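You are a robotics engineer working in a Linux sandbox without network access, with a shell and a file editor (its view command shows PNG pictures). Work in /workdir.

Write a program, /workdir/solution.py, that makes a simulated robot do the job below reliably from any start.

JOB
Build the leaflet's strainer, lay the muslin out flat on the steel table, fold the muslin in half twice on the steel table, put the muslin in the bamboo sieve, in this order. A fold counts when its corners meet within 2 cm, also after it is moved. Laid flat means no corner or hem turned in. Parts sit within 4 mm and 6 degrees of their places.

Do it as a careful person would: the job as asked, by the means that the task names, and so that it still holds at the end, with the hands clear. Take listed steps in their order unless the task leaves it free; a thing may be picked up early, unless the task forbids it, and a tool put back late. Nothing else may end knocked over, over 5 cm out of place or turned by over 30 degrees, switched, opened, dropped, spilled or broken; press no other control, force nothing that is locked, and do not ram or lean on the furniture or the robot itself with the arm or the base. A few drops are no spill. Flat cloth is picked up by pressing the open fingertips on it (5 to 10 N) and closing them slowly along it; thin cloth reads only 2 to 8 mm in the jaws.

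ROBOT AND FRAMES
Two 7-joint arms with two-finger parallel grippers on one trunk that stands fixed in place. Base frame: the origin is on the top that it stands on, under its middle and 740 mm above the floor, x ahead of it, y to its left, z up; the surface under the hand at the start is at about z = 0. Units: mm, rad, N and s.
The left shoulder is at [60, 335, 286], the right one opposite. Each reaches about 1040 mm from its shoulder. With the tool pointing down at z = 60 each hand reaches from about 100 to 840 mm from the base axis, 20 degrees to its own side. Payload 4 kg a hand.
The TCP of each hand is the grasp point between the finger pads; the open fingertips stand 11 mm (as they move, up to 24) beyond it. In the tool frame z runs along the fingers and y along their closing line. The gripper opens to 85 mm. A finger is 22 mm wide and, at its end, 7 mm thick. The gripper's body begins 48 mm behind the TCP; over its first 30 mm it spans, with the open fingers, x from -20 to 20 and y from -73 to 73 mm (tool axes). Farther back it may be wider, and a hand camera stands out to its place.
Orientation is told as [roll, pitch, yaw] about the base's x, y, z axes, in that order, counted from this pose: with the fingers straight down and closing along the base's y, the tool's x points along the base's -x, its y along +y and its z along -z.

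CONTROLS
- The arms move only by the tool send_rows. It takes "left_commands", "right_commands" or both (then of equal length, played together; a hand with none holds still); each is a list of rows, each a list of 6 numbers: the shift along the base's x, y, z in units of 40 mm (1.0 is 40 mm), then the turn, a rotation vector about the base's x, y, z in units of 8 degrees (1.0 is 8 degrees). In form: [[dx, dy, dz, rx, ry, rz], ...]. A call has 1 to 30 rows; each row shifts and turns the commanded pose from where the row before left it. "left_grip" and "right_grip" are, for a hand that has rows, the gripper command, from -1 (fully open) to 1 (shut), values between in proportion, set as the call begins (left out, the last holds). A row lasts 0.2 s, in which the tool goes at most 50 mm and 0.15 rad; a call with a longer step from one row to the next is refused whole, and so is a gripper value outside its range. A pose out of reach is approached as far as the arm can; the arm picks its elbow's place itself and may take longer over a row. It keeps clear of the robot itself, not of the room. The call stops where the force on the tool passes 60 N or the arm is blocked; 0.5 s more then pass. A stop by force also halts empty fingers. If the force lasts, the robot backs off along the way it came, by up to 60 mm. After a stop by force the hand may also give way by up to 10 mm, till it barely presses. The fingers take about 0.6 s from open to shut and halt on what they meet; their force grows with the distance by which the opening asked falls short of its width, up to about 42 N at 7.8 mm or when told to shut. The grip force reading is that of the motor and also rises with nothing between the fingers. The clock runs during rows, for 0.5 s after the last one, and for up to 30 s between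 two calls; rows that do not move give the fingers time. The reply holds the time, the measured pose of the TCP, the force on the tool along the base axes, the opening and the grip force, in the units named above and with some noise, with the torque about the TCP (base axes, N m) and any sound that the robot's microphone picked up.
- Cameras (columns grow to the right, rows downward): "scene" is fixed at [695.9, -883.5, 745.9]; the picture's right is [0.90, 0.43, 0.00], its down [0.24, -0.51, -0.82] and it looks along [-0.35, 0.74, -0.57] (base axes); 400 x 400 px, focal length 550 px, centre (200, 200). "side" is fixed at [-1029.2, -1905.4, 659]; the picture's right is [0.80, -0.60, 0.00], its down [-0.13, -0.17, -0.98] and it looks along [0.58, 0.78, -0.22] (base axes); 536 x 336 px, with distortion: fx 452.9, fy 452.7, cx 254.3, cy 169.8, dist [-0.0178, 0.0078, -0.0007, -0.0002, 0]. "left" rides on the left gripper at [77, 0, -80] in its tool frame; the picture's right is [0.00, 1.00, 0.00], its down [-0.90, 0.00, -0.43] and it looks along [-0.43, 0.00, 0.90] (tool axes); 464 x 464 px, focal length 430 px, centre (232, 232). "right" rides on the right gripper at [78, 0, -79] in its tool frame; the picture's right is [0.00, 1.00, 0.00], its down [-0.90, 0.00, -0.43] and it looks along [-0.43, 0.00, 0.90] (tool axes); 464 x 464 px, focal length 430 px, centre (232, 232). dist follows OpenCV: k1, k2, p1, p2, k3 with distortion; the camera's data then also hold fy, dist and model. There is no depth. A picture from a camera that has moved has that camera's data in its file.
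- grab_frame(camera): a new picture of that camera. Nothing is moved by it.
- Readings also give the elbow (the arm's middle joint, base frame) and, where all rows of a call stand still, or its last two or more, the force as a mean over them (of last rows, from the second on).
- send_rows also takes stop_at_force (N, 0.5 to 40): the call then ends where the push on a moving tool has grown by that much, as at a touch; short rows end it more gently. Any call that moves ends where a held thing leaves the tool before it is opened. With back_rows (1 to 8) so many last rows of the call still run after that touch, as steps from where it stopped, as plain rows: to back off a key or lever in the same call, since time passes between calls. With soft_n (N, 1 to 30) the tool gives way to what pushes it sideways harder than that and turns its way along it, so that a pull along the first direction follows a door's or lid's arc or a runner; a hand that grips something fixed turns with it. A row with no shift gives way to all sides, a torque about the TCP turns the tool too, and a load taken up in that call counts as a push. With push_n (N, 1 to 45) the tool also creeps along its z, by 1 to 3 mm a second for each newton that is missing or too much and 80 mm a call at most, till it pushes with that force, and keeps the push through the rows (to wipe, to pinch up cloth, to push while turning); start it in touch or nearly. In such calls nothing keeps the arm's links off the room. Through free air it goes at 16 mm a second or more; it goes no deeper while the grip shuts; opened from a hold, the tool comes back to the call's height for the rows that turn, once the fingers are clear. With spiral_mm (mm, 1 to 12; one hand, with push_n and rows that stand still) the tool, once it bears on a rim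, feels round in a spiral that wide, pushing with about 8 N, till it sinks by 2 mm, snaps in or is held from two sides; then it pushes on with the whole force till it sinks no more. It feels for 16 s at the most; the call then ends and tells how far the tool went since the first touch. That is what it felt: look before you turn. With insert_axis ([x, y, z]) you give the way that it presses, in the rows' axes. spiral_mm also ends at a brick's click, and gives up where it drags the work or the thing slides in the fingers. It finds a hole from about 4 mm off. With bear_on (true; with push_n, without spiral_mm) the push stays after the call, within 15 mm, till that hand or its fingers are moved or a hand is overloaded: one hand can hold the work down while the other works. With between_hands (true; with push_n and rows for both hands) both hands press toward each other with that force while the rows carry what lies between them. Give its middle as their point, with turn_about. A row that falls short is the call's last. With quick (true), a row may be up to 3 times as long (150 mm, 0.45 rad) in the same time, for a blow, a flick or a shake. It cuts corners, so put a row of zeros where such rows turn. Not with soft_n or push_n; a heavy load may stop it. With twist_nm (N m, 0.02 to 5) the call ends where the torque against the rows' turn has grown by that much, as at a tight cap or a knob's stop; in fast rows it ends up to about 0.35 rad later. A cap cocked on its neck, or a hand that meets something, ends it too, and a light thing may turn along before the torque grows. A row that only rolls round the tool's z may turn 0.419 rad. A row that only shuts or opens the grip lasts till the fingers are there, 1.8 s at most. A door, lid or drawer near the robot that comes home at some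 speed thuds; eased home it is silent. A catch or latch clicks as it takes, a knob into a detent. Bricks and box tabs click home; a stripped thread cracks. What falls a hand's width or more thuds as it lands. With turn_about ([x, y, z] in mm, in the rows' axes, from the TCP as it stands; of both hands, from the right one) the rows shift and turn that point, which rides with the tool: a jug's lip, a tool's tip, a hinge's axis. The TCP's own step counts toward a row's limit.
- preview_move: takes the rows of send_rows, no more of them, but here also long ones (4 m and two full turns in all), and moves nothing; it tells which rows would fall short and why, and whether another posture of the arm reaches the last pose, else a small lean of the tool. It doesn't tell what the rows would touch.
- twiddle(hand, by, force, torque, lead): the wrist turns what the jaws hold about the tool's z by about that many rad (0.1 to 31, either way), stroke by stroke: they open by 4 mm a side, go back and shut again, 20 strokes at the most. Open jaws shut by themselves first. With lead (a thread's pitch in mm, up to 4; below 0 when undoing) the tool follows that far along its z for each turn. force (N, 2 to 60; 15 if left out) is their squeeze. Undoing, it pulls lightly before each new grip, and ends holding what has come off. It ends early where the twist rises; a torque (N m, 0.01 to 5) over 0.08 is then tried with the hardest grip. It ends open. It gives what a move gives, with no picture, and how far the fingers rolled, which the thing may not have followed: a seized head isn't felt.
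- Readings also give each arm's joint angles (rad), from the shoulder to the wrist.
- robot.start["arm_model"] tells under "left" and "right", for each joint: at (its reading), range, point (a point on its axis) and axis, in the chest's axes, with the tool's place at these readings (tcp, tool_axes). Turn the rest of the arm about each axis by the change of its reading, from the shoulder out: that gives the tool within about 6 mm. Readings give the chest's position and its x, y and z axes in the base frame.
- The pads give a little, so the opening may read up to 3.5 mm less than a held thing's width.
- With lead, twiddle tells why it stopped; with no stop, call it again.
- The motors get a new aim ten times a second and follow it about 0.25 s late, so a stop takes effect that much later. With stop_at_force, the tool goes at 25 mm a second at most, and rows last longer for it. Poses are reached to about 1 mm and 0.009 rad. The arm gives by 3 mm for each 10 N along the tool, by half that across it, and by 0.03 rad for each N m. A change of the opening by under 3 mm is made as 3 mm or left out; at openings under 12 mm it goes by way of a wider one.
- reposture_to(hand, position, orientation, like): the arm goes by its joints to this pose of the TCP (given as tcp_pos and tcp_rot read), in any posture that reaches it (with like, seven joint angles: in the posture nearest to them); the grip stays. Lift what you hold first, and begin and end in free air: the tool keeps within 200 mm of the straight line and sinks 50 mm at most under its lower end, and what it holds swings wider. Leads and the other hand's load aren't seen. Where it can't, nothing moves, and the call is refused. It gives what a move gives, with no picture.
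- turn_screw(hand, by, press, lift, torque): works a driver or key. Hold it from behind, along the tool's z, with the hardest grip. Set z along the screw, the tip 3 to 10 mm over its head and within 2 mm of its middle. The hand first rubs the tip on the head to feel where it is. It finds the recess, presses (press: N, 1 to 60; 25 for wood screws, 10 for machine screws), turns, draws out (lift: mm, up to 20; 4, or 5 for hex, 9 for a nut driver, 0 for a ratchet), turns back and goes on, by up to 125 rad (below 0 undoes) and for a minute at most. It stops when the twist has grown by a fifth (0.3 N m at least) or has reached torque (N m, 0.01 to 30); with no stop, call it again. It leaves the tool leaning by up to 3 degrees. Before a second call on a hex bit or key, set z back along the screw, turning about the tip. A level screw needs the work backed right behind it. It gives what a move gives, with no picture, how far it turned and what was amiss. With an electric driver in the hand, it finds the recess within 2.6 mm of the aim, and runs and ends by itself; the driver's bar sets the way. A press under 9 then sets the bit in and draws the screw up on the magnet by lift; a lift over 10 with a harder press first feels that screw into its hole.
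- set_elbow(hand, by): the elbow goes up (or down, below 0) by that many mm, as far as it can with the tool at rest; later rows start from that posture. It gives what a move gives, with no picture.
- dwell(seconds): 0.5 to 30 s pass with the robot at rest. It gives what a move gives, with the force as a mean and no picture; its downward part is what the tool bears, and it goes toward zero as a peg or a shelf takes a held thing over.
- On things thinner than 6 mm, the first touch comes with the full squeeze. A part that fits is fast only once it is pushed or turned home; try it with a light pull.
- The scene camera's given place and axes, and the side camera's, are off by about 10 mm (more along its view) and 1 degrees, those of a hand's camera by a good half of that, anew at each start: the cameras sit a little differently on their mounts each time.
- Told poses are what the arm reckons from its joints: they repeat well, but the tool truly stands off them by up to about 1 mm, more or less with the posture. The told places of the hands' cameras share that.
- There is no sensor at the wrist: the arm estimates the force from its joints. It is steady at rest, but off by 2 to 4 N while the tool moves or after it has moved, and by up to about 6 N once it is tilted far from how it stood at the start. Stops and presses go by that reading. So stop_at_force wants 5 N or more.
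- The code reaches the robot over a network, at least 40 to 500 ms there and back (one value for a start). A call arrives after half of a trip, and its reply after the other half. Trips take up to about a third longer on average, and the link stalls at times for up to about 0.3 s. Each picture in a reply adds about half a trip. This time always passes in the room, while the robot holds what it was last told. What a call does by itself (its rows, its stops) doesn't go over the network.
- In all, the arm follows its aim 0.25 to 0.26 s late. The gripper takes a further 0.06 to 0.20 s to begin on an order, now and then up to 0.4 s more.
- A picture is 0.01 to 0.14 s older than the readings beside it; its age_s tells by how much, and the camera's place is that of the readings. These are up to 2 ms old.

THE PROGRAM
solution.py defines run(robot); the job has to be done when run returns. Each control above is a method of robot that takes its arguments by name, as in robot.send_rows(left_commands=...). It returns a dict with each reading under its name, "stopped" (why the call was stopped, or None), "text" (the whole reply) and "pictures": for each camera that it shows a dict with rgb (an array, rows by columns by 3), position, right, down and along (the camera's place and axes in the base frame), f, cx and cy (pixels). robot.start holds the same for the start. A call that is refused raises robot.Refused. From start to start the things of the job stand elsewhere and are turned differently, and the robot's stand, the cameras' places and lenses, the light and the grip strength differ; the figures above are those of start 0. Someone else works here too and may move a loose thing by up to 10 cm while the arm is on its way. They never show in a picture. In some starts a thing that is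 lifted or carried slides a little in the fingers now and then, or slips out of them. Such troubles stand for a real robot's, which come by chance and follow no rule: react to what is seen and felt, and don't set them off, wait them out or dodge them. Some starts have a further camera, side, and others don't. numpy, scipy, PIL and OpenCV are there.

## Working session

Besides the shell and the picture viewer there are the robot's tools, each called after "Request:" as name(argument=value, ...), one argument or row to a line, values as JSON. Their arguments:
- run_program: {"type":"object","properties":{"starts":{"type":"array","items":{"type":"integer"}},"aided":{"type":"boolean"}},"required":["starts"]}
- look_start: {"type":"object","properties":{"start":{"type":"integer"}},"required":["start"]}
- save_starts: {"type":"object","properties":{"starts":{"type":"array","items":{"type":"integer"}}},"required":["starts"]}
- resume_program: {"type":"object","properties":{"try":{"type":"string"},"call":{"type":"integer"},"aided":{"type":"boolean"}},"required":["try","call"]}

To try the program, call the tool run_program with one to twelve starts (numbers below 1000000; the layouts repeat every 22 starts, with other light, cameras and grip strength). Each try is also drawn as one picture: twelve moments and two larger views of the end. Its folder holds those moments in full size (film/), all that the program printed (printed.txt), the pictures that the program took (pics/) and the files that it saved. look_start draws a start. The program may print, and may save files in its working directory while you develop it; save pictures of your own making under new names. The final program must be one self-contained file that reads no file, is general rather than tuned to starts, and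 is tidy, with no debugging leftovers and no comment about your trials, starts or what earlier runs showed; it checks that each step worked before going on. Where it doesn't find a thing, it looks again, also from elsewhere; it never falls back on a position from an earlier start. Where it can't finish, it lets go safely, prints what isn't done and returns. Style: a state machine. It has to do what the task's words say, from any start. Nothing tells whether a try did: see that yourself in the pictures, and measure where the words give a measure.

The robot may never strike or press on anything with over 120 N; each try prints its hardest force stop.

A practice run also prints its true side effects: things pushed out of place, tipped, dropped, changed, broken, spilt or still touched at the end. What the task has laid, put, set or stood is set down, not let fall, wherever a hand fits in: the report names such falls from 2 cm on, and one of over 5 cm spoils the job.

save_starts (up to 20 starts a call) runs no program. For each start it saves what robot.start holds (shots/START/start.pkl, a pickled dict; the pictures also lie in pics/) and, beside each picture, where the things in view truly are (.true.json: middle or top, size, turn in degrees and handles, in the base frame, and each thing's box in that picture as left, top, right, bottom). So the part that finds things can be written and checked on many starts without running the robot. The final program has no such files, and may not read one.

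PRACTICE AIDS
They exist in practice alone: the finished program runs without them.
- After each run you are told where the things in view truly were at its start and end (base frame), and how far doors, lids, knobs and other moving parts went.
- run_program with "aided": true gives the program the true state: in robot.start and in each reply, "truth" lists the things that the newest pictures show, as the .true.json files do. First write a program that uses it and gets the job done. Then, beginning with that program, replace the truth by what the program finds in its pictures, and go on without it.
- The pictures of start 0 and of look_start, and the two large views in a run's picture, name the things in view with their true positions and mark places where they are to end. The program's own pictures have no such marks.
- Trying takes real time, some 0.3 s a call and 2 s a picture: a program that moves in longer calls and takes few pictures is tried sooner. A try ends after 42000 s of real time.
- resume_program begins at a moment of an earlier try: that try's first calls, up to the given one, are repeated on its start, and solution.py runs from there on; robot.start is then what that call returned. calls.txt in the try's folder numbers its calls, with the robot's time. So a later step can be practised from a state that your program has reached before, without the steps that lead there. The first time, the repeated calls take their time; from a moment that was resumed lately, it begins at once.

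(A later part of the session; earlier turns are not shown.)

```bash
cd /workdir; cat src/70_job.py src/40_motion.py; cat tmp/r_full.py tmp/r.py shim.py src/shim.py 2>/dev/null
```

```text
# ---------------------------------------------------------------- the state machine

State = Enum("State", "SURVEY INSPECT ADD_BATTEN ADD_SIEVE ASSESS SPREAD SMOOTH TURN_OVER SHIFT FOLD STOW VERIFY DONE")


class Job:
    """Each state's action gives the next state. A setback leads to the state's fallback, which looks again."""

    def __init__(self, robot):
        self.robot, self.room = robot, Room()
        self.arms = Arms(robot, self.room)
        self.strainer = Strainer(self.arms, self.room)
        self.muslin = None
        self.built = self.laid_flat = self.stowed = False
        # For each state: its action, its fallback, and how often it may be entered.
        self.states = {
            State.SURVEY: (self.survey, State.SURVEY, 3),
            State.INSPECT: (self.inspect, State.INSPECT, 36),
            State.ADD_BATTEN: (self.add_batten, State.INSPECT, 16),
            State.ADD_SIEVE: (self.add_sieve, State.INSPECT, 8),
            State.ASSESS: (self.assess, State.ASSESS, 90),
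            State.SPREAD: (self.spread, State.ASSESS, 25),
            State.SMOOTH: (self.smooth, State.ASSESS, 30),
            State.TURN_OVER: (self.turn_over, State.ASSESS, 10),
            State.SHIFT: (self.shift, State.ASSESS, 10),
            State.FOLD: (self.fold, State.ASSESS, 14),
            State.STOW: (self.stow, State.ASSESS, 8),
            State.VERIFY: (self.verify, State.ASSESS, 8)}

    def run(self):
        state, entries = State.SURVEY, Counter()
        while state is not State.DONE:
            action, fallback, limit = self.states[state]
            entries[state] += 1
            if entries[state] > limit:
                break
            note('STATE', state.name)
            try:
                state = action()
            except OutOfReach as setback:
                note('SETBACK', setback)
                print(f"{state.name}: {setback}")
                state = State.SHIFT
            except (Setback, self.robot.Refused) as setback:
                note('SETBACK', setback)
                print(f"{state.name}: {setback}")
                state = fallback
                with suppress(Setback, self.robot.Refused):
                    self.arms.settle()
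        with suppress(Setback, self.robot.Refused):
            self.arms.settle()
            self.arms.park(*HANDS)
        print("Done." if state is State.DONE else "Not done: " + ", ".join(self.steps_left()) + ".")

    def steps_left(self):
        steps = {"building the strainer": self.built, "laying the muslin out flat": self.laid_flat,
                 "folding the muslin twice": self.laid_flat and self.muslin.folds == 2, "putting the muslin in the sieve": False}
        return [step for step, done in steps.items() if not done]

    def survey(self):
        self.strainer.survey()
        return State.INSPECT

    def inspect(self):
        strainer = self.strainer
        strainer.inspect_pan()
        note('pan', strainer.pan.pose, [(p.pose, round(p.match, 2)) for k in SEATS for p in strainer.parts[k]], true('pan'), true('sieve'))
        self.built = not strainer.free_seats(SIEVE)
        if not self.built:
            return State.ADD_BATTEN if strainer.free_seats(BATTEN) and not strainer.parts[SIEVE] else State.ADD_SIEVE
        self.muslin = self.muslin or Muslin(self.arms, self.room)
        keep(self)
        return State.VERIFY if self.stowed else State.ASSESS

    def add_batten(self):
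        self.strainer.add(BATTEN)
        return State.INSPECT

    def add_sieve(self):
        self.strainer.add(SIEVE)
        return State.INSPECT

    def assess(self):
        """Looks at the muslin and chooses what it needs. After a fold that has gone wrong it is spread out anew."""
        muslin = self.muslin
        muslin.look()
        if muslin.is_in_shape():
            if muslin.is_neat():
                self.laid_flat = True
                note('FLAT', muslin.folds)
                return State.STOW if muslin.folds == 2 else State.FOLD
            if muslin.yields_to_smoothing():
                return State.SMOOTH
            if not muslin.folds and muslin.cover > 0.89:
                return State.TURN_OVER
        muslin.folds = 0
        return State.SPREAD

    def spread(self):
        self.muslin.spread()
        return State.ASSESS

    def smooth(self):
        self.muslin.smooth()
        return State.ASSESS

    def turn_over(self):
        self.muslin.turn_over()
        return State.ASSESS

    def shift(self):
        self.muslin.shift()
        return State.ASSESS

    def fold(self):
        self.muslin.fold()
        return State.ASSESS

    def stow(self):
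        self.strainer.inspect_pan()
        if not self.strainer.free_seats(SIEVE):
            self.muslin.stow(self.strainer.parts[SIEVE][0])
            self.stowed = True
        return State.INSPECT

    def verify(self):
        self.stowed = self.muslin.lies_in(self.strainer.parts[SIEVE][0])
        if not self.stowed:
            raise Setback("the muslin does not lie wholly in the sieve")
        return State.DONE


def run(robot):
    Job(robot).run()


# ---------------------------------------------------------------- room and reach

SHOULDER = {hand: np.array([60.0, 335.0 * SIDE[hand], 286.0]) for hand in HANDS}
UPPER_ARM, FOREARM, HAND_LENGTH = 421, 314, 310
WIDE_OPEN, PINCH_OPENING = 85, 36
FINGERTIPS = 24   # how far the shut fingertips stand beyond the grasp point
PARKED = {"left": pose(400, 420, 320, 150), "right": pose(400, -440, 320, 210)}


def holding(tip):
    """The hand's pose in which its fingertips have this pose, with their lowest edge at its height."""
    edge = np.abs(axes_of(tip)[2, :2]) @ [11, 8]
    return pose(*to_base(tip, [0, 0, FINGERTIPS]) + [0, 0, edge], *tip[3:])


def fingertips(p):
    return to_base(p, [0, 0, -FINGERTIPS])[:2]


def hand_balls(p, opening):
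    """Balls (x, y, z, radius) that fill a hand, its camera and its wrist."""
    finger = opening / 2
    balls = [(-78, 0, 100, 20), (45, 0, 105, 24), (0, 0, 125, 40), (0, 0, 175, 38), (0, 0, 225, 38),
             (0, 0, 275, 48), (0, 0, 310, 55)]
    for side in (-1, 1):
        balls += [(-55, 28 * side, 155, 26), (0, 48 * side, 72, 22), (0, (finger + 18) * side, 32, 17),
                  (0, (finger + 2) * side, -6, 10)]
    balls = np.array(balls, float)
    return np.column_stack([to_base(p, balls[:, :3]), balls[:, 3]])


def gap(balls, others):
    return (length(balls[:, None, :3] - others[:, :3]) - balls[:, None, 3] - others[:, 3]).min()


def wrist_of(hand, p):
    """Where the wrist is, from the shoulder."""
    return to_base(p, [0, 0, HAND_LENGTH]) - SHOULDER[hand]


def unwound(hand, p):
    """The pose with its yaw counted within the one turn that the wrist can make."""
    bearing = heading(wrist_of(hand, p))
    return pose(*p[:3], bearing + (p[3] - bearing) % 360, *p[4:])


def forearm_to(wrist):
    """The forearm's direction, with the elbow up."""
    reach = length(wrist)
    bend = np.clip((FOREARM ** 2 + reach ** 2 - UPPER_ARM ** 2) / (2 * FOREARM * reach), -1, 1)
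    slope = np.arcsin(wrist[2] / reach) - np.arccos(bend)
    return np.append(unit(wrist[:2]) * np.cos(slope), np.sin(slope))


def arm_balls(hand, p, opening):
    """Balls that fill an arm and its hand."""
    wrist = wrist_of(hand, p)
    elbow = wrist - FOREARM * forearm_to(wrist)
    points = np.vstack([between(wrist, elbow, 4), between(elbow, 0.5 * elbow, 2)])
    return np.vstack([hand_balls(p, opening), np.column_stack([points + SHOULDER[hand], np.full(len(points), 55)])])


def strain(hand, p):
    """0 where the arm takes this pose with ease, 1 or more at its limits."""
    wrist = wrist_of(hand, p)
    reach, out = length(wrist), length(wrist[:2])
    kink = np.degrees(np.arccos(np.clip(-forearm_to(wrist) @ axes_of(p)[:, 2], -1, 1)))
    twist = abs(p[3] - heading(wrist) - 180)
    return max(0.0, (300 - reach) / 45, (reach - 680) / 42, (270 - out) / 110, (kink - 95) / 20,
               (twist - 140) / 30, (abs(heading(wrist)) - 80) / 30)


class Room:
    """What the hands have to keep clear of."""

    POSTS = ((0, 0, 62, 120), (0, 0, 35, 800), (60, 330, 50, 340), (60, -330, 50, 340))  # x, y, radius, height

    def __init__(self):
        self.wall, self.right_edge, self.left_edge = np.inf, -np.inf, np.inf
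        self.things = []

    def distances(self, points, ignore=()):
        """From each point to the nearest obstacle other than the table top."""
        nearest = self.wall - points[:, 0]
        for x, y, radius, height in self.POSTS:
            nearest = np.minimum(nearest, np.maximum(length(points[:, :2] - [x, y]) - radius, points[:, 2] - height))
        for thing in self.things:
            if thing not in ignore:
                local = to_local(thing.pose, points)
                for low, high in np.transpose(thing.shape.boxes, (0, 2, 1)):
                    beyond = np.maximum(low - local, local - high)
                    nearest = np.minimum(nearest, length(np.maximum(beyond, 0)) + np.minimum(beyond.max(axis=1), 0))
        return nearest

    def solids(self):
        """The corners of everything that may block a view."""
        ring = direction(np.arange(0, 360, 30)).T
        posts = [np.vstack([at_height([x, y] + radius * ring, z) for z in (0, min(height, 340))])
                 for x, y, radius, height in self.POSTS]
        return posts + [thing.solids(4)[0] if thing.shape is LEAFLET else np.vstack(thing.solids(4)) for thing in self.things]

    def clearance(self, balls, ignore=()):
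        return (self.distances(balls[:, :3], ignore) - balls[:, 3]).min()


def awkwardness(room, poses, ignore=()):
    """Near 0 where the hands take these poses with ease and in the clear, over 1 at the limit."""
    cost, bodies = 0.0, []
    for hand, p in poses.items():
        balls = arm_balls(hand, p, PINCH_OPENING)
        radii = balls[:, 3]
        free = np.minimum(room.distances(balls[:, :3], ignore), np.where(radii > 10, balls[:, 2], np.inf)) - radii
        cost += strain(hand, p) ** 4 + 7 * max(0, 1 - (free / np.clip(1.3 * radii - 5, 12, 32)).min()) ** 2
        bodies.append(balls)
    if len(poses) > 1:
        crossed = (poses["right"] - poses["left"])[1]
        cost += (max(0, 35 - gap(*bodies)) / 18) ** 2 + (max(0, crossed) / 200) ** 2
    return cost


def find_way(start, goal, clear, moving):
    """Waypoints for a pair of hands: straight, else over the top, else where branches from both ends meet."""
    if clear(start, goal):
        return [goal]
    trees = [[start]], [[goal]]
    for rise in (0, 70, 150):
        up, over = start.copy(), goal.copy()
        up[:, 2] = over[:, 2] = np.maximum(start, goal)[:, 2] + rise * moving[:, 0]
        if clear(start, up) and clear(goal, over):
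            if clear(up, over):
                return [up, over, goal]
            trees[0].append([start, up])
            trees[1].append([goal, over])
    chance = np.random.default_rng(0)
    for k in range(2500):
        near, far = trees[k % 2], trees[1 - k % 2]
        branch = near[int(len(near) * chance.random() ** 2)]
        stride = chance.normal(size=(2, 6)) * pose(70, 70, 60, 25) * chance.random()
        node = branch[-1] + chance.random((2, 6)) ** 3 * (far[0][0] - branch[-1]) + moving * stride
        if clear(branch[-1], node):
            near.append(branch + [node])
            other = min(far, key=lambda other: length(other[-1] - node).sum() * (1 + chance.random()))
            if clear(node, other[-1]):
                way, kept = (near[-1] + other[::-1])[::1 - 2 * (k % 2)], [0]
                while kept[-1] < len(way) - 1:
                    reached = (j for j in range(len(way) - 1, kept[-1] + 1, -1) if clear(way[kept[-1]], way[j]))
                    kept.append(next(reached, kept[-1] + 1))
                return [way[j] for j in kept[1:]]
    return None


def eye_pose(target, distance, yaw, tilt=0.0):
    """The hand's pose in which its camera looks at the target, so far tilted from straight down."""
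    p = pose(yaw=yaw, pitch=25.5 - tilt)
    p[:3] = to_base(pose(*target, yaw, -tilt), [0, 0, distance]) - axes_of(p) @ [-77, 0, 80]
    return p


# ---------------------------------------------------------------- the arms

class Slipped(Setback):
    """What a hand held has left it."""


class Arms:
    def __init__(self, robot, room):
        self.robot, self.room = robot, room
        self.readings = robot.start
        self.mounts = {hand: pose() for hand in HANDS}
        self.casts = {}
        self.last_yaw = {hand: 180.0 for hand in HANDS}

    def pose(self, hand):
        roll, pitch, yaw = np.degrees(self.readings[hand + "_tcp_rot"])
        yaw = self.last_yaw[hand] + wrap(yaw - self.last_yaw[hand])
        return pose(*self.readings[hand + "_tcp_pos"], yaw, pitch, roll)

    def opening(self, hand):
        return self.readings[hand + "_gripper_width"]

    def force(self, hand):
        return np.array(self.readings[hand + "_contact_force"], float)

    def balls(self, hand):
        return hand_balls(self.pose(hand), self.opening(hand))

    def play(self, paths, grips=None, despite_slips=False, **options):
        """Takes the hands through their poses, one a row. Tells whether a touch ended it early."""
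        options.update({hand + "_grip": 1 - 2 * opening / WIDE_OPEN for hand, opening in (grips or {}).items()})
        done, aims = 0, {hand: self.pose(hand) for hand in paths}
        while done < max(map(len, paths.values())):
            commands = {}
            for hand, path in paths.items():
                poses = np.vstack([aims[hand], path[done:done + 30]])
                turns = Rotation.from_matrix([axes_of(b) @ axes_of(a).T for a, b in zip(poses, poses[1:])])
                rows = np.hstack([np.diff(poses[:, :3], axis=0) / 40, turns.as_rotvec(degrees=True) / 8])
                commands[hand + "_commands"], aims[hand] = rows.tolist(), poses[-1]
            self.readings = self.robot.send_rows(**commands, **options)
            stopped = self.readings["stopped"]
            row = re.search(r"stopped in row (\d+)", self.readings["text"])
            done += int(row[1]) if row else 30
            self.last_yaw.update({hand: path[:done][-1][YAW] for hand, path in paths.items()})
            if stopped and "left the tool" in stopped:
                if not despite_slips:
                    raise Slipped(stopped)
                aims = {hand: self.pose(hand) for hand in paths}
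            elif stopped:
                if not options.keys() & {"stop_at_force", "spiral_mm"}:
                    raise Setback(stopped)
                return True
        return False

    def move(self, routes, step=45.0, grips=None, rest=1, **options):
        """Moves each hand in straight lines through its pose or poses, `step` mm a row."""
        routes = {hand: np.vstack([self.pose(hand), route]) for hand, route in routes.items()}
        paths = {hand: [] for hand in routes}
        for k in range(1, max(map(len, routes.values()))):
            legs = {hand: route[[min(k - 1, len(route) - 1), min(k, len(route) - 1)]] for hand, route in routes.items()}
            count = max(max(length((b - a)[:3]) / step, length((b - a)[3:]) / 7.5) for a, b in legs.values())
            for hand, (a, b) in legs.items():
                paths[hand].extend(between(a, b, int(count) + 1))
        return self.play({hand: path + path[-1:] * rest for hand, path in paths.items()}, grips, **options)

    def shift(self, hands, by, **options):
        return self.move({hand: self.pose(hand) + pose(*by) for hand in hands}, **options)

    def grip(self, hands, opening, **options):
        self.shift(hands, (0, 0, 0), grips={hand: opening for hand in hands}, **{"rest": 0, **options})

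    def route(self, goals, opening=None, load=None, ignore=()):
        """For each of these hands, the poses by which it gets to its goal in the clear, with the balls of its load."""
        start = np.array([self.pose(hand) for hand in HANDS])
        goal = np.array([goals.get(hand, p) for hand, p in zip(HANDS, start)])

        def trouble(pair):
            bodies, values = [], []
            for hand, p in zip(HANDS, pair):
                balls = arm_balls(hand, p, opening if hand in goals and opening else self.opening(hand))
                if hand in goals and load is not None:
                    balls = np.vstack([balls, np.column_stack([to_base(p, load[:, :3]), load[:, 3]])])
                if hand in goals:
                    values += [15 - self.room.clearance(balls, ignore), 70 - (balls[:, 2] - balls[:, 3]).min(),
                               30 * (strain(hand, p) - 0.9)]
                bodies.append(balls)
            return np.array(values + [20 - gap(*bodies)])

        limits = np.maximum(np.maximum(trouble(start), trouble(goal)), 0) + 2

        def clear(a, b):
            pairs = between(a, b, int(length(b - a).max() / 20) + 1)
            return all((trouble(pair) < limits).all() for pair in itertools.chain(pairs[::-5], pairs))

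        way = find_way(start, goal, clear, np.array([[hand in goals] for hand in HANDS]))
        if way is None:
            raise Setback("there is no clear way for the hands")
        return {hand: [pair[HANDS.index(hand)] for pair in way] for hand in goals}

    def travel(self, goals, opening=None):
        """Takes empty hands through free air, and straightens an arm whose elbow has drifted on the way."""
        grips = None if opening is None else {hand: opening for hand in goals}
        self.move(self.route(goals, opening), grips=grips, rest=2)
        for hand, goal in goals.items():
            awry = abs(self.readings[hand + "_joint angles"][2]) > 0.9 or length(self.pose(hand) - goal) > 8
            balls = self.balls(hand)
            if awry and goal[2] > 200 and min(self.room.clearance(balls), gap(balls, self.balls(OTHER[hand]))) > 90:
                with suppress(self.robot.Refused):
                    self.reposture(hand, goal)
        self.check_arrival(goals)

    def check_arrival(self, goals):
        for hand, goal in goals.items():
            if length(self.pose(hand) - goal) > 8:
                raise Setback(f"the {hand} hand fell short of its place")

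    def reposture(self, hand, p):
        """Goes to a pose in free air, with the elbow up and the wrist unwound."""
        bearing = heading(wrist_of(hand, p))
        like = [-SIDE[hand] * np.radians(bearing), 0.2, 0, 1.6, 0, 1.3, -SIDE[hand] * np.radians(p[3] - bearing - 180)]
        self.readings = self.robot.reposture_to(hand=hand, position=p[:3].tolist(), like=[float(v) for v in like],
                                                orientation=np.radians(wrap(p[:2:-1])).tolist())
        self.last_yaw[hand] = p[3]

    def park(self, *hands):
        away = {hand: PARKED[hand] for hand in hands if length(self.pose(hand) - PARKED[hand]) > 8}
        if away:
            self.travel(away)

    def drag(self, hand, p, by):
        """Presses the shut fingertips on what lies under them in this pose, and slides it over the table."""
        self.park(OTHER[hand])
        self.travel({hand: p + pose(z=70)}, 0)
        self.move({hand: p + pose(z=4)}, step=10, stop_at_force=9)
        self.shift([hand], (0, 0, 0), rest=4, push_n=7)
        self.shift([hand], (*by, 0), step=10, push_n=7)
        self.shift([hand], (0, 0, 70), step=25)

    def settle(self):
        """Sets down whatever the hands hold, and lifts them clear."""
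        holders = [hand for hand in HANDS if 0.4 < self.opening(hand) < 22]
        if holders:
            self.shift(holders, (0, 0, 28 - min(self.pose(hand)[2] for hand in holders)), step=10,
                       stop_at_force=9, despite_slips=True)
            self.grip(holders, PINCH_OPENING, rest=1)
        low = [hand for hand in HANDS if self.pose(hand)[2] < 200]
        if low:
            self.shift(low, (0, 0, 70), step=25)

    def viewpoint(self, hand, target, distance, yaws=range(0, 360, 30), tilts=(0, 12, 25)):
        """The easiest pose for looking at the target, from nearer if need be. The first of the tilts is preferred."""
        def cost(p):
            balls = hand_balls(p, WIDE_OPEN)
            tight = max(0, 30 - self.room.clearance(balls), 50 - gap(balls, self.balls(OTHER[hand])))
            return (3 * strain(hand, p) ** 2 + tight / 10 + abs(p[3] - self.pose(hand)[3]) / 400
                    + abs(p[4] - poses[0][4]) / 60)

        for nearer in range(0, 121, 30):
            poses = [unwound(hand, eye_pose(target, distance - nearer, yaw, tilt)) for tilt in tilts for yaw in yaws]
            best = min(poses, key=cost)
            if strain(hand, best) < 0.85:
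                break
        return best

    def look(self, hand):
        picture = self.robot.grab_frame(camera=hand)["pictures"][hand]
        view = View(picture, hand, self.mounts[hand], self.casts.get(hand))
        for box in finger_boxes(self.opening(hand)):
            view.hide(to_base(self.pose(hand), box_corners(box)))
        for *centre, radius in self.balls(OTHER[hand]):
            view.hide(centre + box_corners([(-radius, radius)] * 3) @ view.told_axes.T)
        return view

    def look_from(self, viewpoints):
        self.travel(viewpoints, WIDE_OPEN)
        return [self.look(hand) for hand in viewpoints]

    def look_at(self, hand, *where, **how):
        return self.look_from({hand: self.viewpoint(hand, *where, **how)})[0]
def run(robot):
  try:
    job=Job(Spy(robot)); a,f,n=job.states[State.ASSESS]; job.states[State.ASSESS]=(a,f,18); job.run()
  except Exception as e: note(traceback.format_exc()); print('EXC',e)
def run(robot):
  try:
    job=restore(Spy(robot)); a,f,n=job.states[State.ASSESS]; job.states[State.ASSESS]=(a,f,6)
    job.muslin.look(); job.muslin.shift(); job.muslin.look(); job.muslin.turn_over(); job.run()
  except Exception as e: note(traceback.format_exc()); print('EXC',e)

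# ---- practice shim
import re, pickle, time, builtins, traceback, sys
np.set_printoptions(precision=1,suppress=True,linewidth=250)
_f=open('log.txt','w'); _T0=time.time()
class Spy:
    n=0; t=0; truth={}
    def __init__(s,r):
        s.r=r; s.Refused=r.Refused; s.start=r.start
        if 'left_tcp_pos' not in s.start: s.start=r.dwell(seconds=0.5)
        s.last=s.start
    def __getattr__(s,name):
        def call(**k):
            r=getattr(s.r,name)(**k); Spy.n+=1
            if r.get('truth'): Spy.truth=r['truth']
            if name=='grab_frame':
                fr=sys._getframe(1).f_locals.get('self')
                pickle.dump(dict(r,arms={a:b for a,b in s.last.items() if a!='pictures'},mounts=getattr(fr,'mounts',None),casts=getattr(fr,'casts',{})),open(f'p{Spy.n:03d}.pkl','wb'))
            elif 'left_tcp_pos' in r:
                s.last=r; Spy.t=r['t']
                extra=[l for l in r['text'].split('\n') if not l.startswith(('left_','right_','t:','chest','left joints','right joints')) and 'as much as was asked' not in l]
                if extra or name!='send_rows': note('   !',name,str(extra)[:260])
            return r
        return call
def note(*a): builtins.print(f'[{Spy.n} t{Spy.t:.0f} r{time.time()-_T0:.0f}]',*[round(float(x),2) if isinstance(x,(float,np.floating)) else re.sub(r'(\.\d\d)\d+',r'\1',re.sub(r'np.float\d+|array|\n','',str(x))) for x in a],file=_f,flush=True)
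def true(name):
    return [(t['centre'],t['yaw'],t['tilt']) if name!='muslin' else (np.array(t['own_corners'],int).tolist(),t['top_z'],t['lies_open'],sorted(round(float(length(np.subtract(a,b)))) for a,b in itertools.combinations(t['own_corners'],2))) for t in Spy.truth if name in t['name'] and 'centre' in t]
def rel(name,poses,way):
    T=[t['own_corners'] for t in Spy.truth if t['name']=='muslin']
    if not T: return
    C=np.array(T[0]); out=[]
    for h,p in poses.items():
        f=fingertips(p); o=unit(f-fingertips(poses[OTHER[h]]))
        out+=[f"{h[0]}{i}({(q[:2]-f)@way:.0f},{(q[:2]-f)@o:.0f},{q[2]:.0f})" for i,q in enumerate(C) if length(q[:2]-f)<60]
    note('rel',name,*out)
def snap(arms,name,poses,way):
    if Spy.truth: arms.robot.grab_frame(camera='scene'); note(name,true('muslin')); rel(name[0],poses,way)
def keep(job):
    arms,S,room=job.arms,job.strainer,job.room; note('BUILT')
    pickle.dump(dict(mounts=arms.mounts,casts=arms.casts,leaflet=S.leaflet.pose,pan=S.pan.pose,sieve=S.parts[SIEVE][0].pose,table=(room.wall,room.right_edge,room.left_edge)),open('state.pk','wb'))
```

```bash
cd /workdir; cat src/30_outline.py; ls runs | tail -8; cat tools/lg.sh; for d in runs/041*; do echo $d; tools/lg.sh $d 250 | tail -40; done
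```

```text
# ---------------------------------------------------------------- the muslin's outline

FINE = Grid((-20, -340), (700, 520), 1.5)


@dataclass
class Tip:
    """A place where the outline comes to a point."""
    place: np.ndarray
    outward: np.ndarray
    angle: float
    index: int


@dataclass
class Outline:
    points: np.ndarray   # 2 mm apart, anticlockwise
    hidden: np.ndarray   # those of them beyond which no camera could see

    @cached_property
    def area(self):
        return cv2.contourArea(self.points)

    @cached_property
    def middle(self):
        moments = cv2.moments(self.points)
        return np.array([moments["m10"], moments["m01"]]) / moments["m00"]

    @cached_property
    def box(self):
        """The corners of the smallest rectangle round it, anticlockwise, with a long side first."""
        corners = cv2.boxPoints(cv2.minAreaRect(self.points)).astype(float)
        corners = corners[np.argsort(heading((corners - corners.mean(axis=0)).T))]
        return np.roll(corners, -length(np.diff(corners[:3], axis=0)).argmax(), axis=0)

    @cached_property
    def size(self):
        return length(np.diff(self.box[:3], axis=0))

    @cached_property
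    def corners(self):
        """Where the lines of its four sides meet, in the order of the box's corners."""
        lines = []
        for a, b in zip(self.box, np.roll(self.box, -1, axis=0)):
            along, inside = (self.points - a) @ (b - a) / length(b - a) ** 2, (self.points - self.middle) @ across(b - a)
            side = self.points[(np.abs(along - 0.5) < 0.38) & (inside < 0)]
            way, point = cv2.fitLine(side, cv2.DIST_HUBER, 0, 0.01, 0.01).reshape(2, 2)
            lines.append(np.cross([*point, 1], [*way, 0]))
        meetings = np.cross(np.roll(lines, 1, axis=0), lines)
        return meetings[:, :2] / meetings[:, 2:]

    @cached_property
    def sides(self):
        return length(np.roll(self.corners, -1, axis=0) - self.corners)

    @cached_property
    def dents(self):
        """How far the outline stays from each of its corners."""
        return length(self.corners[:, None] - self.points).min(axis=1)

    @cached_property
    def tips(self):
        behind, ahead = (unit(sum(np.roll(self.points, way * k, axis=0) - self.points for k in range(8, 22)))
                         for way in (1, -1))
        angles = (heading(behind.T) - heading(ahead.T)) % 360
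        sharpest = np.min([np.roll(angles, k) for k in range(-11, 12)], axis=0)
        return [Tip(self.points[k].astype(float), -unit(behind[k] + ahead[k]), angles[k], k)
                for k in np.flatnonzero((angles == sharpest) & (angles < 155))]

    def stretch(self, first, second):
        """The outline's points from one tip on to another."""
        return np.roll(self.points, -first.index, axis=0)[:(second.index - first.index) % len(self.points) + 1]


def find_cloth(views, room):
    """The outline of what is warm in colour in every view of it and has a sharp edge, unlike the steel's reflections."""
    x, y = FINE.points.transpose(2, 0, 1)
    on_table = (x < room.wall - 10) & (y < room.left_edge - 6)
    maps, proofs = [], 0
    for view in views:
        for solid in room.solids():
            view.hide(solid)
        glare = cv2.GaussianBlur(view.rgb[..., 0], (0, 0), 0.8) > 246
        maps.append(view.from_above(np.maximum(view.warmth, np.where(glare, 0.06, -1)), FINE, 2))
        proofs = proofs + view.from_above(2 - glare, FINE, 2)[0]
    seen = on_table & (proofs > 1.5)
    warmth = np.min([np.where(clear, warm, 1) for warm, clear in maps], axis=0) * seen
    disc = cv2.getStructuringElement(cv2.MORPH_ELLIPSE, (9, 9))
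    smooth = cv2.GaussianBlur(warmth, (0, 0), 1)
    contrast = np.max([cv2.morphologyEx(cv2.GaussianBlur(warm, (0, 0), 1), cv2.MORPH_GRADIENT, disc)
                       * cv2.erode(np.uint8(clear), disc, iterations=2) for warm, clear in maps], axis=0)
    best, core = 3.0, None
    for level in np.arange(0.015, 0.061, 0.005):
        patches = cv2.morphologyEx(np.uint8((smooth > level) & (smooth < 0.13)), cv2.MORPH_OPEN, np.ones((3, 3)))
        for rim in cv2.findContours(patches, cv2.RETR_EXTERNAL, cv2.CHAIN_APPROX_NONE)[0]:
            score = (np.minimum(contrast[rim[:, 0, 1], rim[:, 0, 0]], 0.06) - 0.025).sum()
            if score > best and cv2.contourArea(rim) * FINE.cell ** 2 > 2500:
                best, core = score, cv2.fillPoly(np.zeros_like(patches), [rim], 1)
    if core is None:
        return None
    high, low = cv2.dilate(smooth, disc), cv2.erode(smooth, disc)
    edge = (2 * warmth > high + low) & (high - low > 0.025)
    cloth = (cv2.dilate(core, disc) & edge) | cv2.erode(core, np.ones((3, 3)))
    rim = max(cv2.findContours(cloth, cv2.RETR_EXTERNAL, cv2.CHAIN_APPROX_NONE)[0], key=len)[:, 0]
    points = gaussian_filter1d(FINE.place(rim), 1.2, axis=0, mode="wrap")
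    run = np.cumsum(length(points - np.roll(points, 1, axis=0)))
    points = np.column_stack([np.interp(np.arange(0, run[-1], 2), run, v, period=run[-1]) for v in points.T])
    hidden = sample(cv2.erode(np.uint8(seen), disc), FINE.pixel(points)[None])[0] < 0.5
    return Outline(np.float32(points), points[hidden])


def hem_beyond(view, point, outward, reach):
    """How far beyond the point the outermost sharp edge lies in a close view, or None. The steel's reflections are blurred."""
    steps = np.arange(-reach, reach, 0.3)
    lines = point + steps[:, None] * outward + np.arange(-8.5, 9, 0.5)[:, None, None] * across(outward)
    pixels = view.project(at_height(lines, 2))
    colours = sample(np.sqrt(view.balanced), pixels).reshape(7, 5, -1, 3).mean(axis=1)
    colours += 2 * (colours - colours.mean(axis=2, keepdims=True))
    fine, coarse = (gaussian_filter1d(colours, width, axis=1, order=1) for width in (2, 9))
    visible = cv2.erode(sample(view.clear, pixels), np.ones((1, 15))).reshape(7, 5, -1).min(axis=1) > 0.99
    found = []
    for sharpness in (length(fine) - length(coarse)) * visible:
        peaks, _ = find_peaks(sharpness, height=max(0.15, 0.2 * sharpness.max()))
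        found.extend(steps[peaks[-1:]])
    if len(found) > 3 and np.sort(np.abs(found - np.median(found)))[3] < 3:
        return np.median(found)
    return None
038_start42
038_start43
038_start44
038_start45
038_start47
039_start14
040_start34
041_start34
#!/bin/bash
# compact log
cat "$1/log.txt" | sed -E 's/np\.float64//g; s/array//g; s/\.0([],) ])/\1/g; s/ +/ /g; s/, /,/g; s/\[ /[/g; s/-0\. /0 /g; s/\. / /g' | grep -v "reposture_to \[\]" | cut -c1-${2:-260}
runs/041_start34
[63 t532 r384] STATE ASSESS
[66 t535 r388] LOOK 2 0.95 [310.4 305.3 304.7 312.1] [0.8 2.2 18.4 1.6] [346.6 187.4] [([[551,259,1],[296,359,1],[139,122,1],[418,-23,6]],11,0.96,[274,284,312,314,401,434])]
[66 t535 r388] STATE SMOOTH
[66 t535 r388] PASS 2
[70 t550 r419] stroke None left [262.7 310.5 26.9 326.6 12 -12 ] [-0.4 -0.3 2.5 -0.1 0.2 -0.2] [-0.1 0.1 -0.7] [-1.5 -3.2 19.4]
[75 t565 r455] stroke None left [348.2 339.3 24 243.2 0 0 ] [-1.5 -0.5 3.2 0 0.1 0.2] [1.4 -1.1 -1.3] [-2 -2.7 19.1]
[76 t567 r459] STATE ASSESS
[79 t570 r463] LOOK 2 0.96 [313.4 308.8 305.3 309.4] [1 3.3 18.4 0.8] [347.5 189.9] [([[552,263,1],[292,361,1],[141,120,1],[422,-20,6]],11,0.96,[278,284,311,314,403,435])]
[79 t570 r463] STATE TURN_OVER
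[79 t570 r465] PAIR 0 [417.4 -18.7] 0 [554.3 263.3] 0 TURN {'right': ([149.8,143 ,33 ,207 ,-12 ,14 ]),'left': ([335.4,320.6,30.5,39 ,0 ,4 ])}
[82 t578 r471] hems {'right': (-0.29),'left': (-2.69)}
[82 t578 r471] rel b r3(-14,23,6) l0(-10,23,1)
[85 t584 r486] pinched [2,1.7]
[91 t596 r544] up [([[321,358,12],[517,162,19],[341,-74,7],[111,138,1]],19,0.96,[277,295,304,313,407,432])]
[91 t596 r544] rel u r3(28,25,1) l0(35,16,12)
[95 t608 r573] stroke None left [167.6 102 24.7 45 0 6 ] [0.4 -0.8 2 0.5 -0.3 0 ] [0.7 0 0.2] [-2.1 -3.6 19.7]
[101 t625 r605] stroke None left [366.2 304.2 24 225 0 0 ] [-1 -1 3 0.1 0.4 -0.1] [1.1 0 0.2] [-1.4 -2.8 19.9]
[103 t626 r609] stroked [([[317,364,7],[517,163,19],[341,-74,7],[110,139,1]],19,0.97,[284,295,306,314,408,439])]
[103 t626 r609] rel s r3(29,25,1) l0(42,17,7)
[103 t626 r609] STATE ASSESS
[106 t630 r613] LOOK 2 0.96 [312.1 311.8 306.3 309.6] [3.2 2.9 22 1.7] [329 145.5] [([[317,364,7],[517,163,19],[341,-74,7],[110,139,1]],19,0.97,[284,295,306,314,408,439])]
[106 t630 r613] STATE SMOOTH
[106 t630 r613] PASS 0
[110 t644 r644] stroke None right [464.7 205.3 24 228.5 0 0 ] [-1 0.6 2.3 0.1 -0.2 -0.2] [-0.9 0.3 -0.8] [-0.1 0.3 20.5]
[115 t657 r676] stroke None left [474.6 109.5 24 138.7 0 0 ] [0.6 0.6 3.3 0.1 0.1 0 ] [0.5 -0.3 -0.6] [1 -0.3 19.3]
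[116 t659 r679] STATE ASSESS
[119 t662 r683] LOOK 2 0.97 [312.9 310.3 310.7 307 ] [1.5 8 1.6 3.2] [333.3 146.2] [([[322,364,7],[548,155,15],[343,-73,6],[113,138,1]],15,0.97,[307,308,308,312,436,438])]
[119 t662 r683] FLAT 0
[119 t662 r683] STATE FOLD
[119 t662 r690] FOLD 0 [(3.02),(1.23),(1.01),(0.91)]
[122 t676 r701] hems {'left': (1.80),'right': (3.90)}
[122 t676 r701] rel b l3(-5,27,1) r2(-6,26,6)
[125 t682 r718] pinched [1.7,1.7]
[129 t687 r753] hems {'left': (-6.29),'right': (-5.39)}
[133 t693 r773] up [([[313,362,7],[540,152,12],[528,137,21],[306,324,16]],21,0.51,[21,40,290,290,309,312])]
[133 t693 r773] rel u l0(34,32,7) l3(1,12,16) r1(27,19,12) r2(7,20,21)
[137 t706 r805] stroke None left [286.9 296 25.7 138.5 -6 6 ] [0.1 0.8 4.7 0 0 0.5] [-0.5 -0.3 -1.5] [-3 -9.8 19.3]
[142 t718 r829] stroke None left [493.6 114.1 24.7 144.5 0 6 ] [0.2 0.3 4.7 0 -0.1 0 ] [0.3 -0.1 -1.5] [-3.7 -5.3 19.5]
[144 t720 r831] stroked [([[363,394,7],[538,139,9],[532,130,15],[358,376,18]],19,0.51,[12,22,298,301,309,314])]
[144 t720 r831] rel s r1(16,27,9) r2(5,28,15)
```

```bash
cd /workdir; cat src/10_geometry.py | sed -n 1,107p; cat tools/sub.py tools/easy.py
```

```text
"""Builds the strainer, spreads the muslin, folds it twice and lays it in the sieve.

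Lengths are in mm and angles in degrees, in the base frame. A pose is an array
[x, y, z, yaw, pitch, roll]; for a thing, x, y, z is the middle of its underside.
"""
import copy
import itertools
import re
from collections import Counter
from contextlib import suppress
from dataclasses import dataclass, field
from enum import Enum
from functools import cached_property
from typing import Callable

import cv2
import numpy as np
from scipy.ndimage import gaussian_filter1d
from scipy.optimize import least_squares
from scipy.signal import find_peaks
from scipy.spatial.transform import Rotation

HANDS = ("left", "right")
OTHER = {"left": "right", "right": "left"}
SIDE = {"left": 1, "right": -1}
YAW, PITCH, ROLL = 3, 4, 5


class Setback(Exception):
    """A step did not work, but may be tried again."""


# ---------------------------------------------------------------- geometry

def pose(x=0.0, y=0.0, z=0.0, yaw=0.0, pitch=0.0, roll=0.0):
    return np.array([x, y, z, yaw, pitch, roll], float)


def axes_of(p):
    """The rotation matrix of a pose."""
    (cy, cp, cr), (sy, sp, sr) = np.cos(np.radians(p[3:])), np.sin(np.radians(p[3:]))
    return np.array([[cy * cp, cy * sp * sr - sy * cr, cy * sp * cr + sy * sr],
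                     [sy * cp, sy * sp * sr + cy * cr, sy * sp * cr - cy * sr],
                     [-sp, cp * sr, cp * cr]])


def to_base(p, points):
    return np.asarray(points, float) @ axes_of(p).T + p[:3]


def to_local(p, points):
    return (np.asarray(points, float) - p[:3]) @ axes_of(p)


def pose_from(place, axes, yaw_near):
    roll, pitch, yaw = Rotation.from_matrix(axes).as_euler("xyz", degrees=True)
    return pose(*place, yaw_near + wrap(yaw - yaw_near), pitch, roll)


def placed(frame, local):
    """A pose that is given in this frame, in the base frame."""
    return pose_from(to_base(frame, local[:3]), axes_of(frame) @ axes_of(local), frame[3] + local[3])


def seen_from(frame, p):
    """A pose that is given in the base frame, in this frame."""
    return pose_from(to_local(frame, p[:3]), axes_of(frame).T @ axes_of(p), p[3] - frame[3])


def wrap(angle, period=360.0):
    return (angle + period / 2) % period - period / 2


def length(v):
    return np.linalg.norm(v, axis=-1)


def unit(v):
    v = np.asarray(v, float)
    return v / (length(v)[..., None] + 1e-9)


def heading(v):
    return np.degrees(np.arctan2(v[1], v[0]))


def direction(angle):
    return np.array([np.cos(np.radians(angle)), np.sin(np.radians(angle))])


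def across(v):
    """A vector of the plane, turned a quarter to the left."""
    return np.stack([-v[..., 1], v[..., 0]], axis=-1)


def at_height(points, z):
    points = np.asarray(points, float)[..., :2]
    return np.concatenate([points, np.broadcast_to(z, points.shape[:-1])[..., None]], axis=-1)


def box_corners(box):
    return np.array(list(itertools.product(*box)), float)


def between(a, b, count):
    """So many evenly spaced poses after a, up to b."""
    return a + np.multiply.outer(np.arange(1, count + 1) / count, b - a)
def sub(f,*pairs):
    f='/workdir/src/'+f; s=open(f).read()
    for a,b in pairs:
        assert s.count(a)==1,(f,s.count(a),a)
        s=s.replace(a,b)
    open(f,'w').write(s)
# per LOOK: state of each true corner (displacement from the fitted corner, u=under o=over) and which were held by the lay before
exec(open('/workdir/tools/lib.py').read())
import re,os
from multiprocessing import Pool
def one(d):
    if not os.path.exists(d+'/state.pk'): return ''
    room=room_of(d); L=open(d+'/log.txt').read().split('\n'); files=sorted(glob.glob(d+'/p*.pkl')); out=[]; C=None
    for l in L:
        if 'FLAT' in l: break
        if ' LOOK ' in l:
            n=int(l[1:].split()[0]); k=int(l.split('LOOK ')[1].split()[0]); a=float(l.split('LOOK ')[1].split()[1])
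            V=[loadc(f,room) for f in [f for f in files if int(f.split('/p')[-1][:-4])<=n][-k:]]
            if not V[0].truth or not tr(V[0],'muslin'): continue
            C=np.array(tr(V[0],'muslin')[0]['own_corners'])
            if a<0.78: out.append(f'{a*100:.0f}'); continue
            o=find_cloth(V,room); s=''
            for i,c in enumerate(C):
                e=length(o.corners-c[:2]).min()
                s+=f"{i}{'u' if c[2]<2.5 else 'o'}{e:.0f}," if e>17 else f'{i}^,' if c[2]>8 else ''
            out.append(f'{a*100:.0f}[{s[:-1]}]')
        elif ' PAIR ' in l and not l.endswith('None'):
            P=[np.array([float(x),float(y)]) for x,y in re.findall(r' \[ *(-?[\d.]+) +(-?[\d.]+) *\]',l)[:2]]
            out.append(('F' if 'flip True' in l else 'P')+''.join(str(length(C[:,:2]-p).argmin()) if length(C[:,:2]-p).min()<50 else 'x' for p in P))
        elif ' PASS ' in l: out.append('s')
        elif 'SETBACK' in l and out: out[-1]+='!'
    return d[-7:]+' '+' '.join(out)
print('\n'.join(Pool(2).map(one,sorted(glob.glob(f'/workdir/runs/{sys.argv[1]}_*')))))
```

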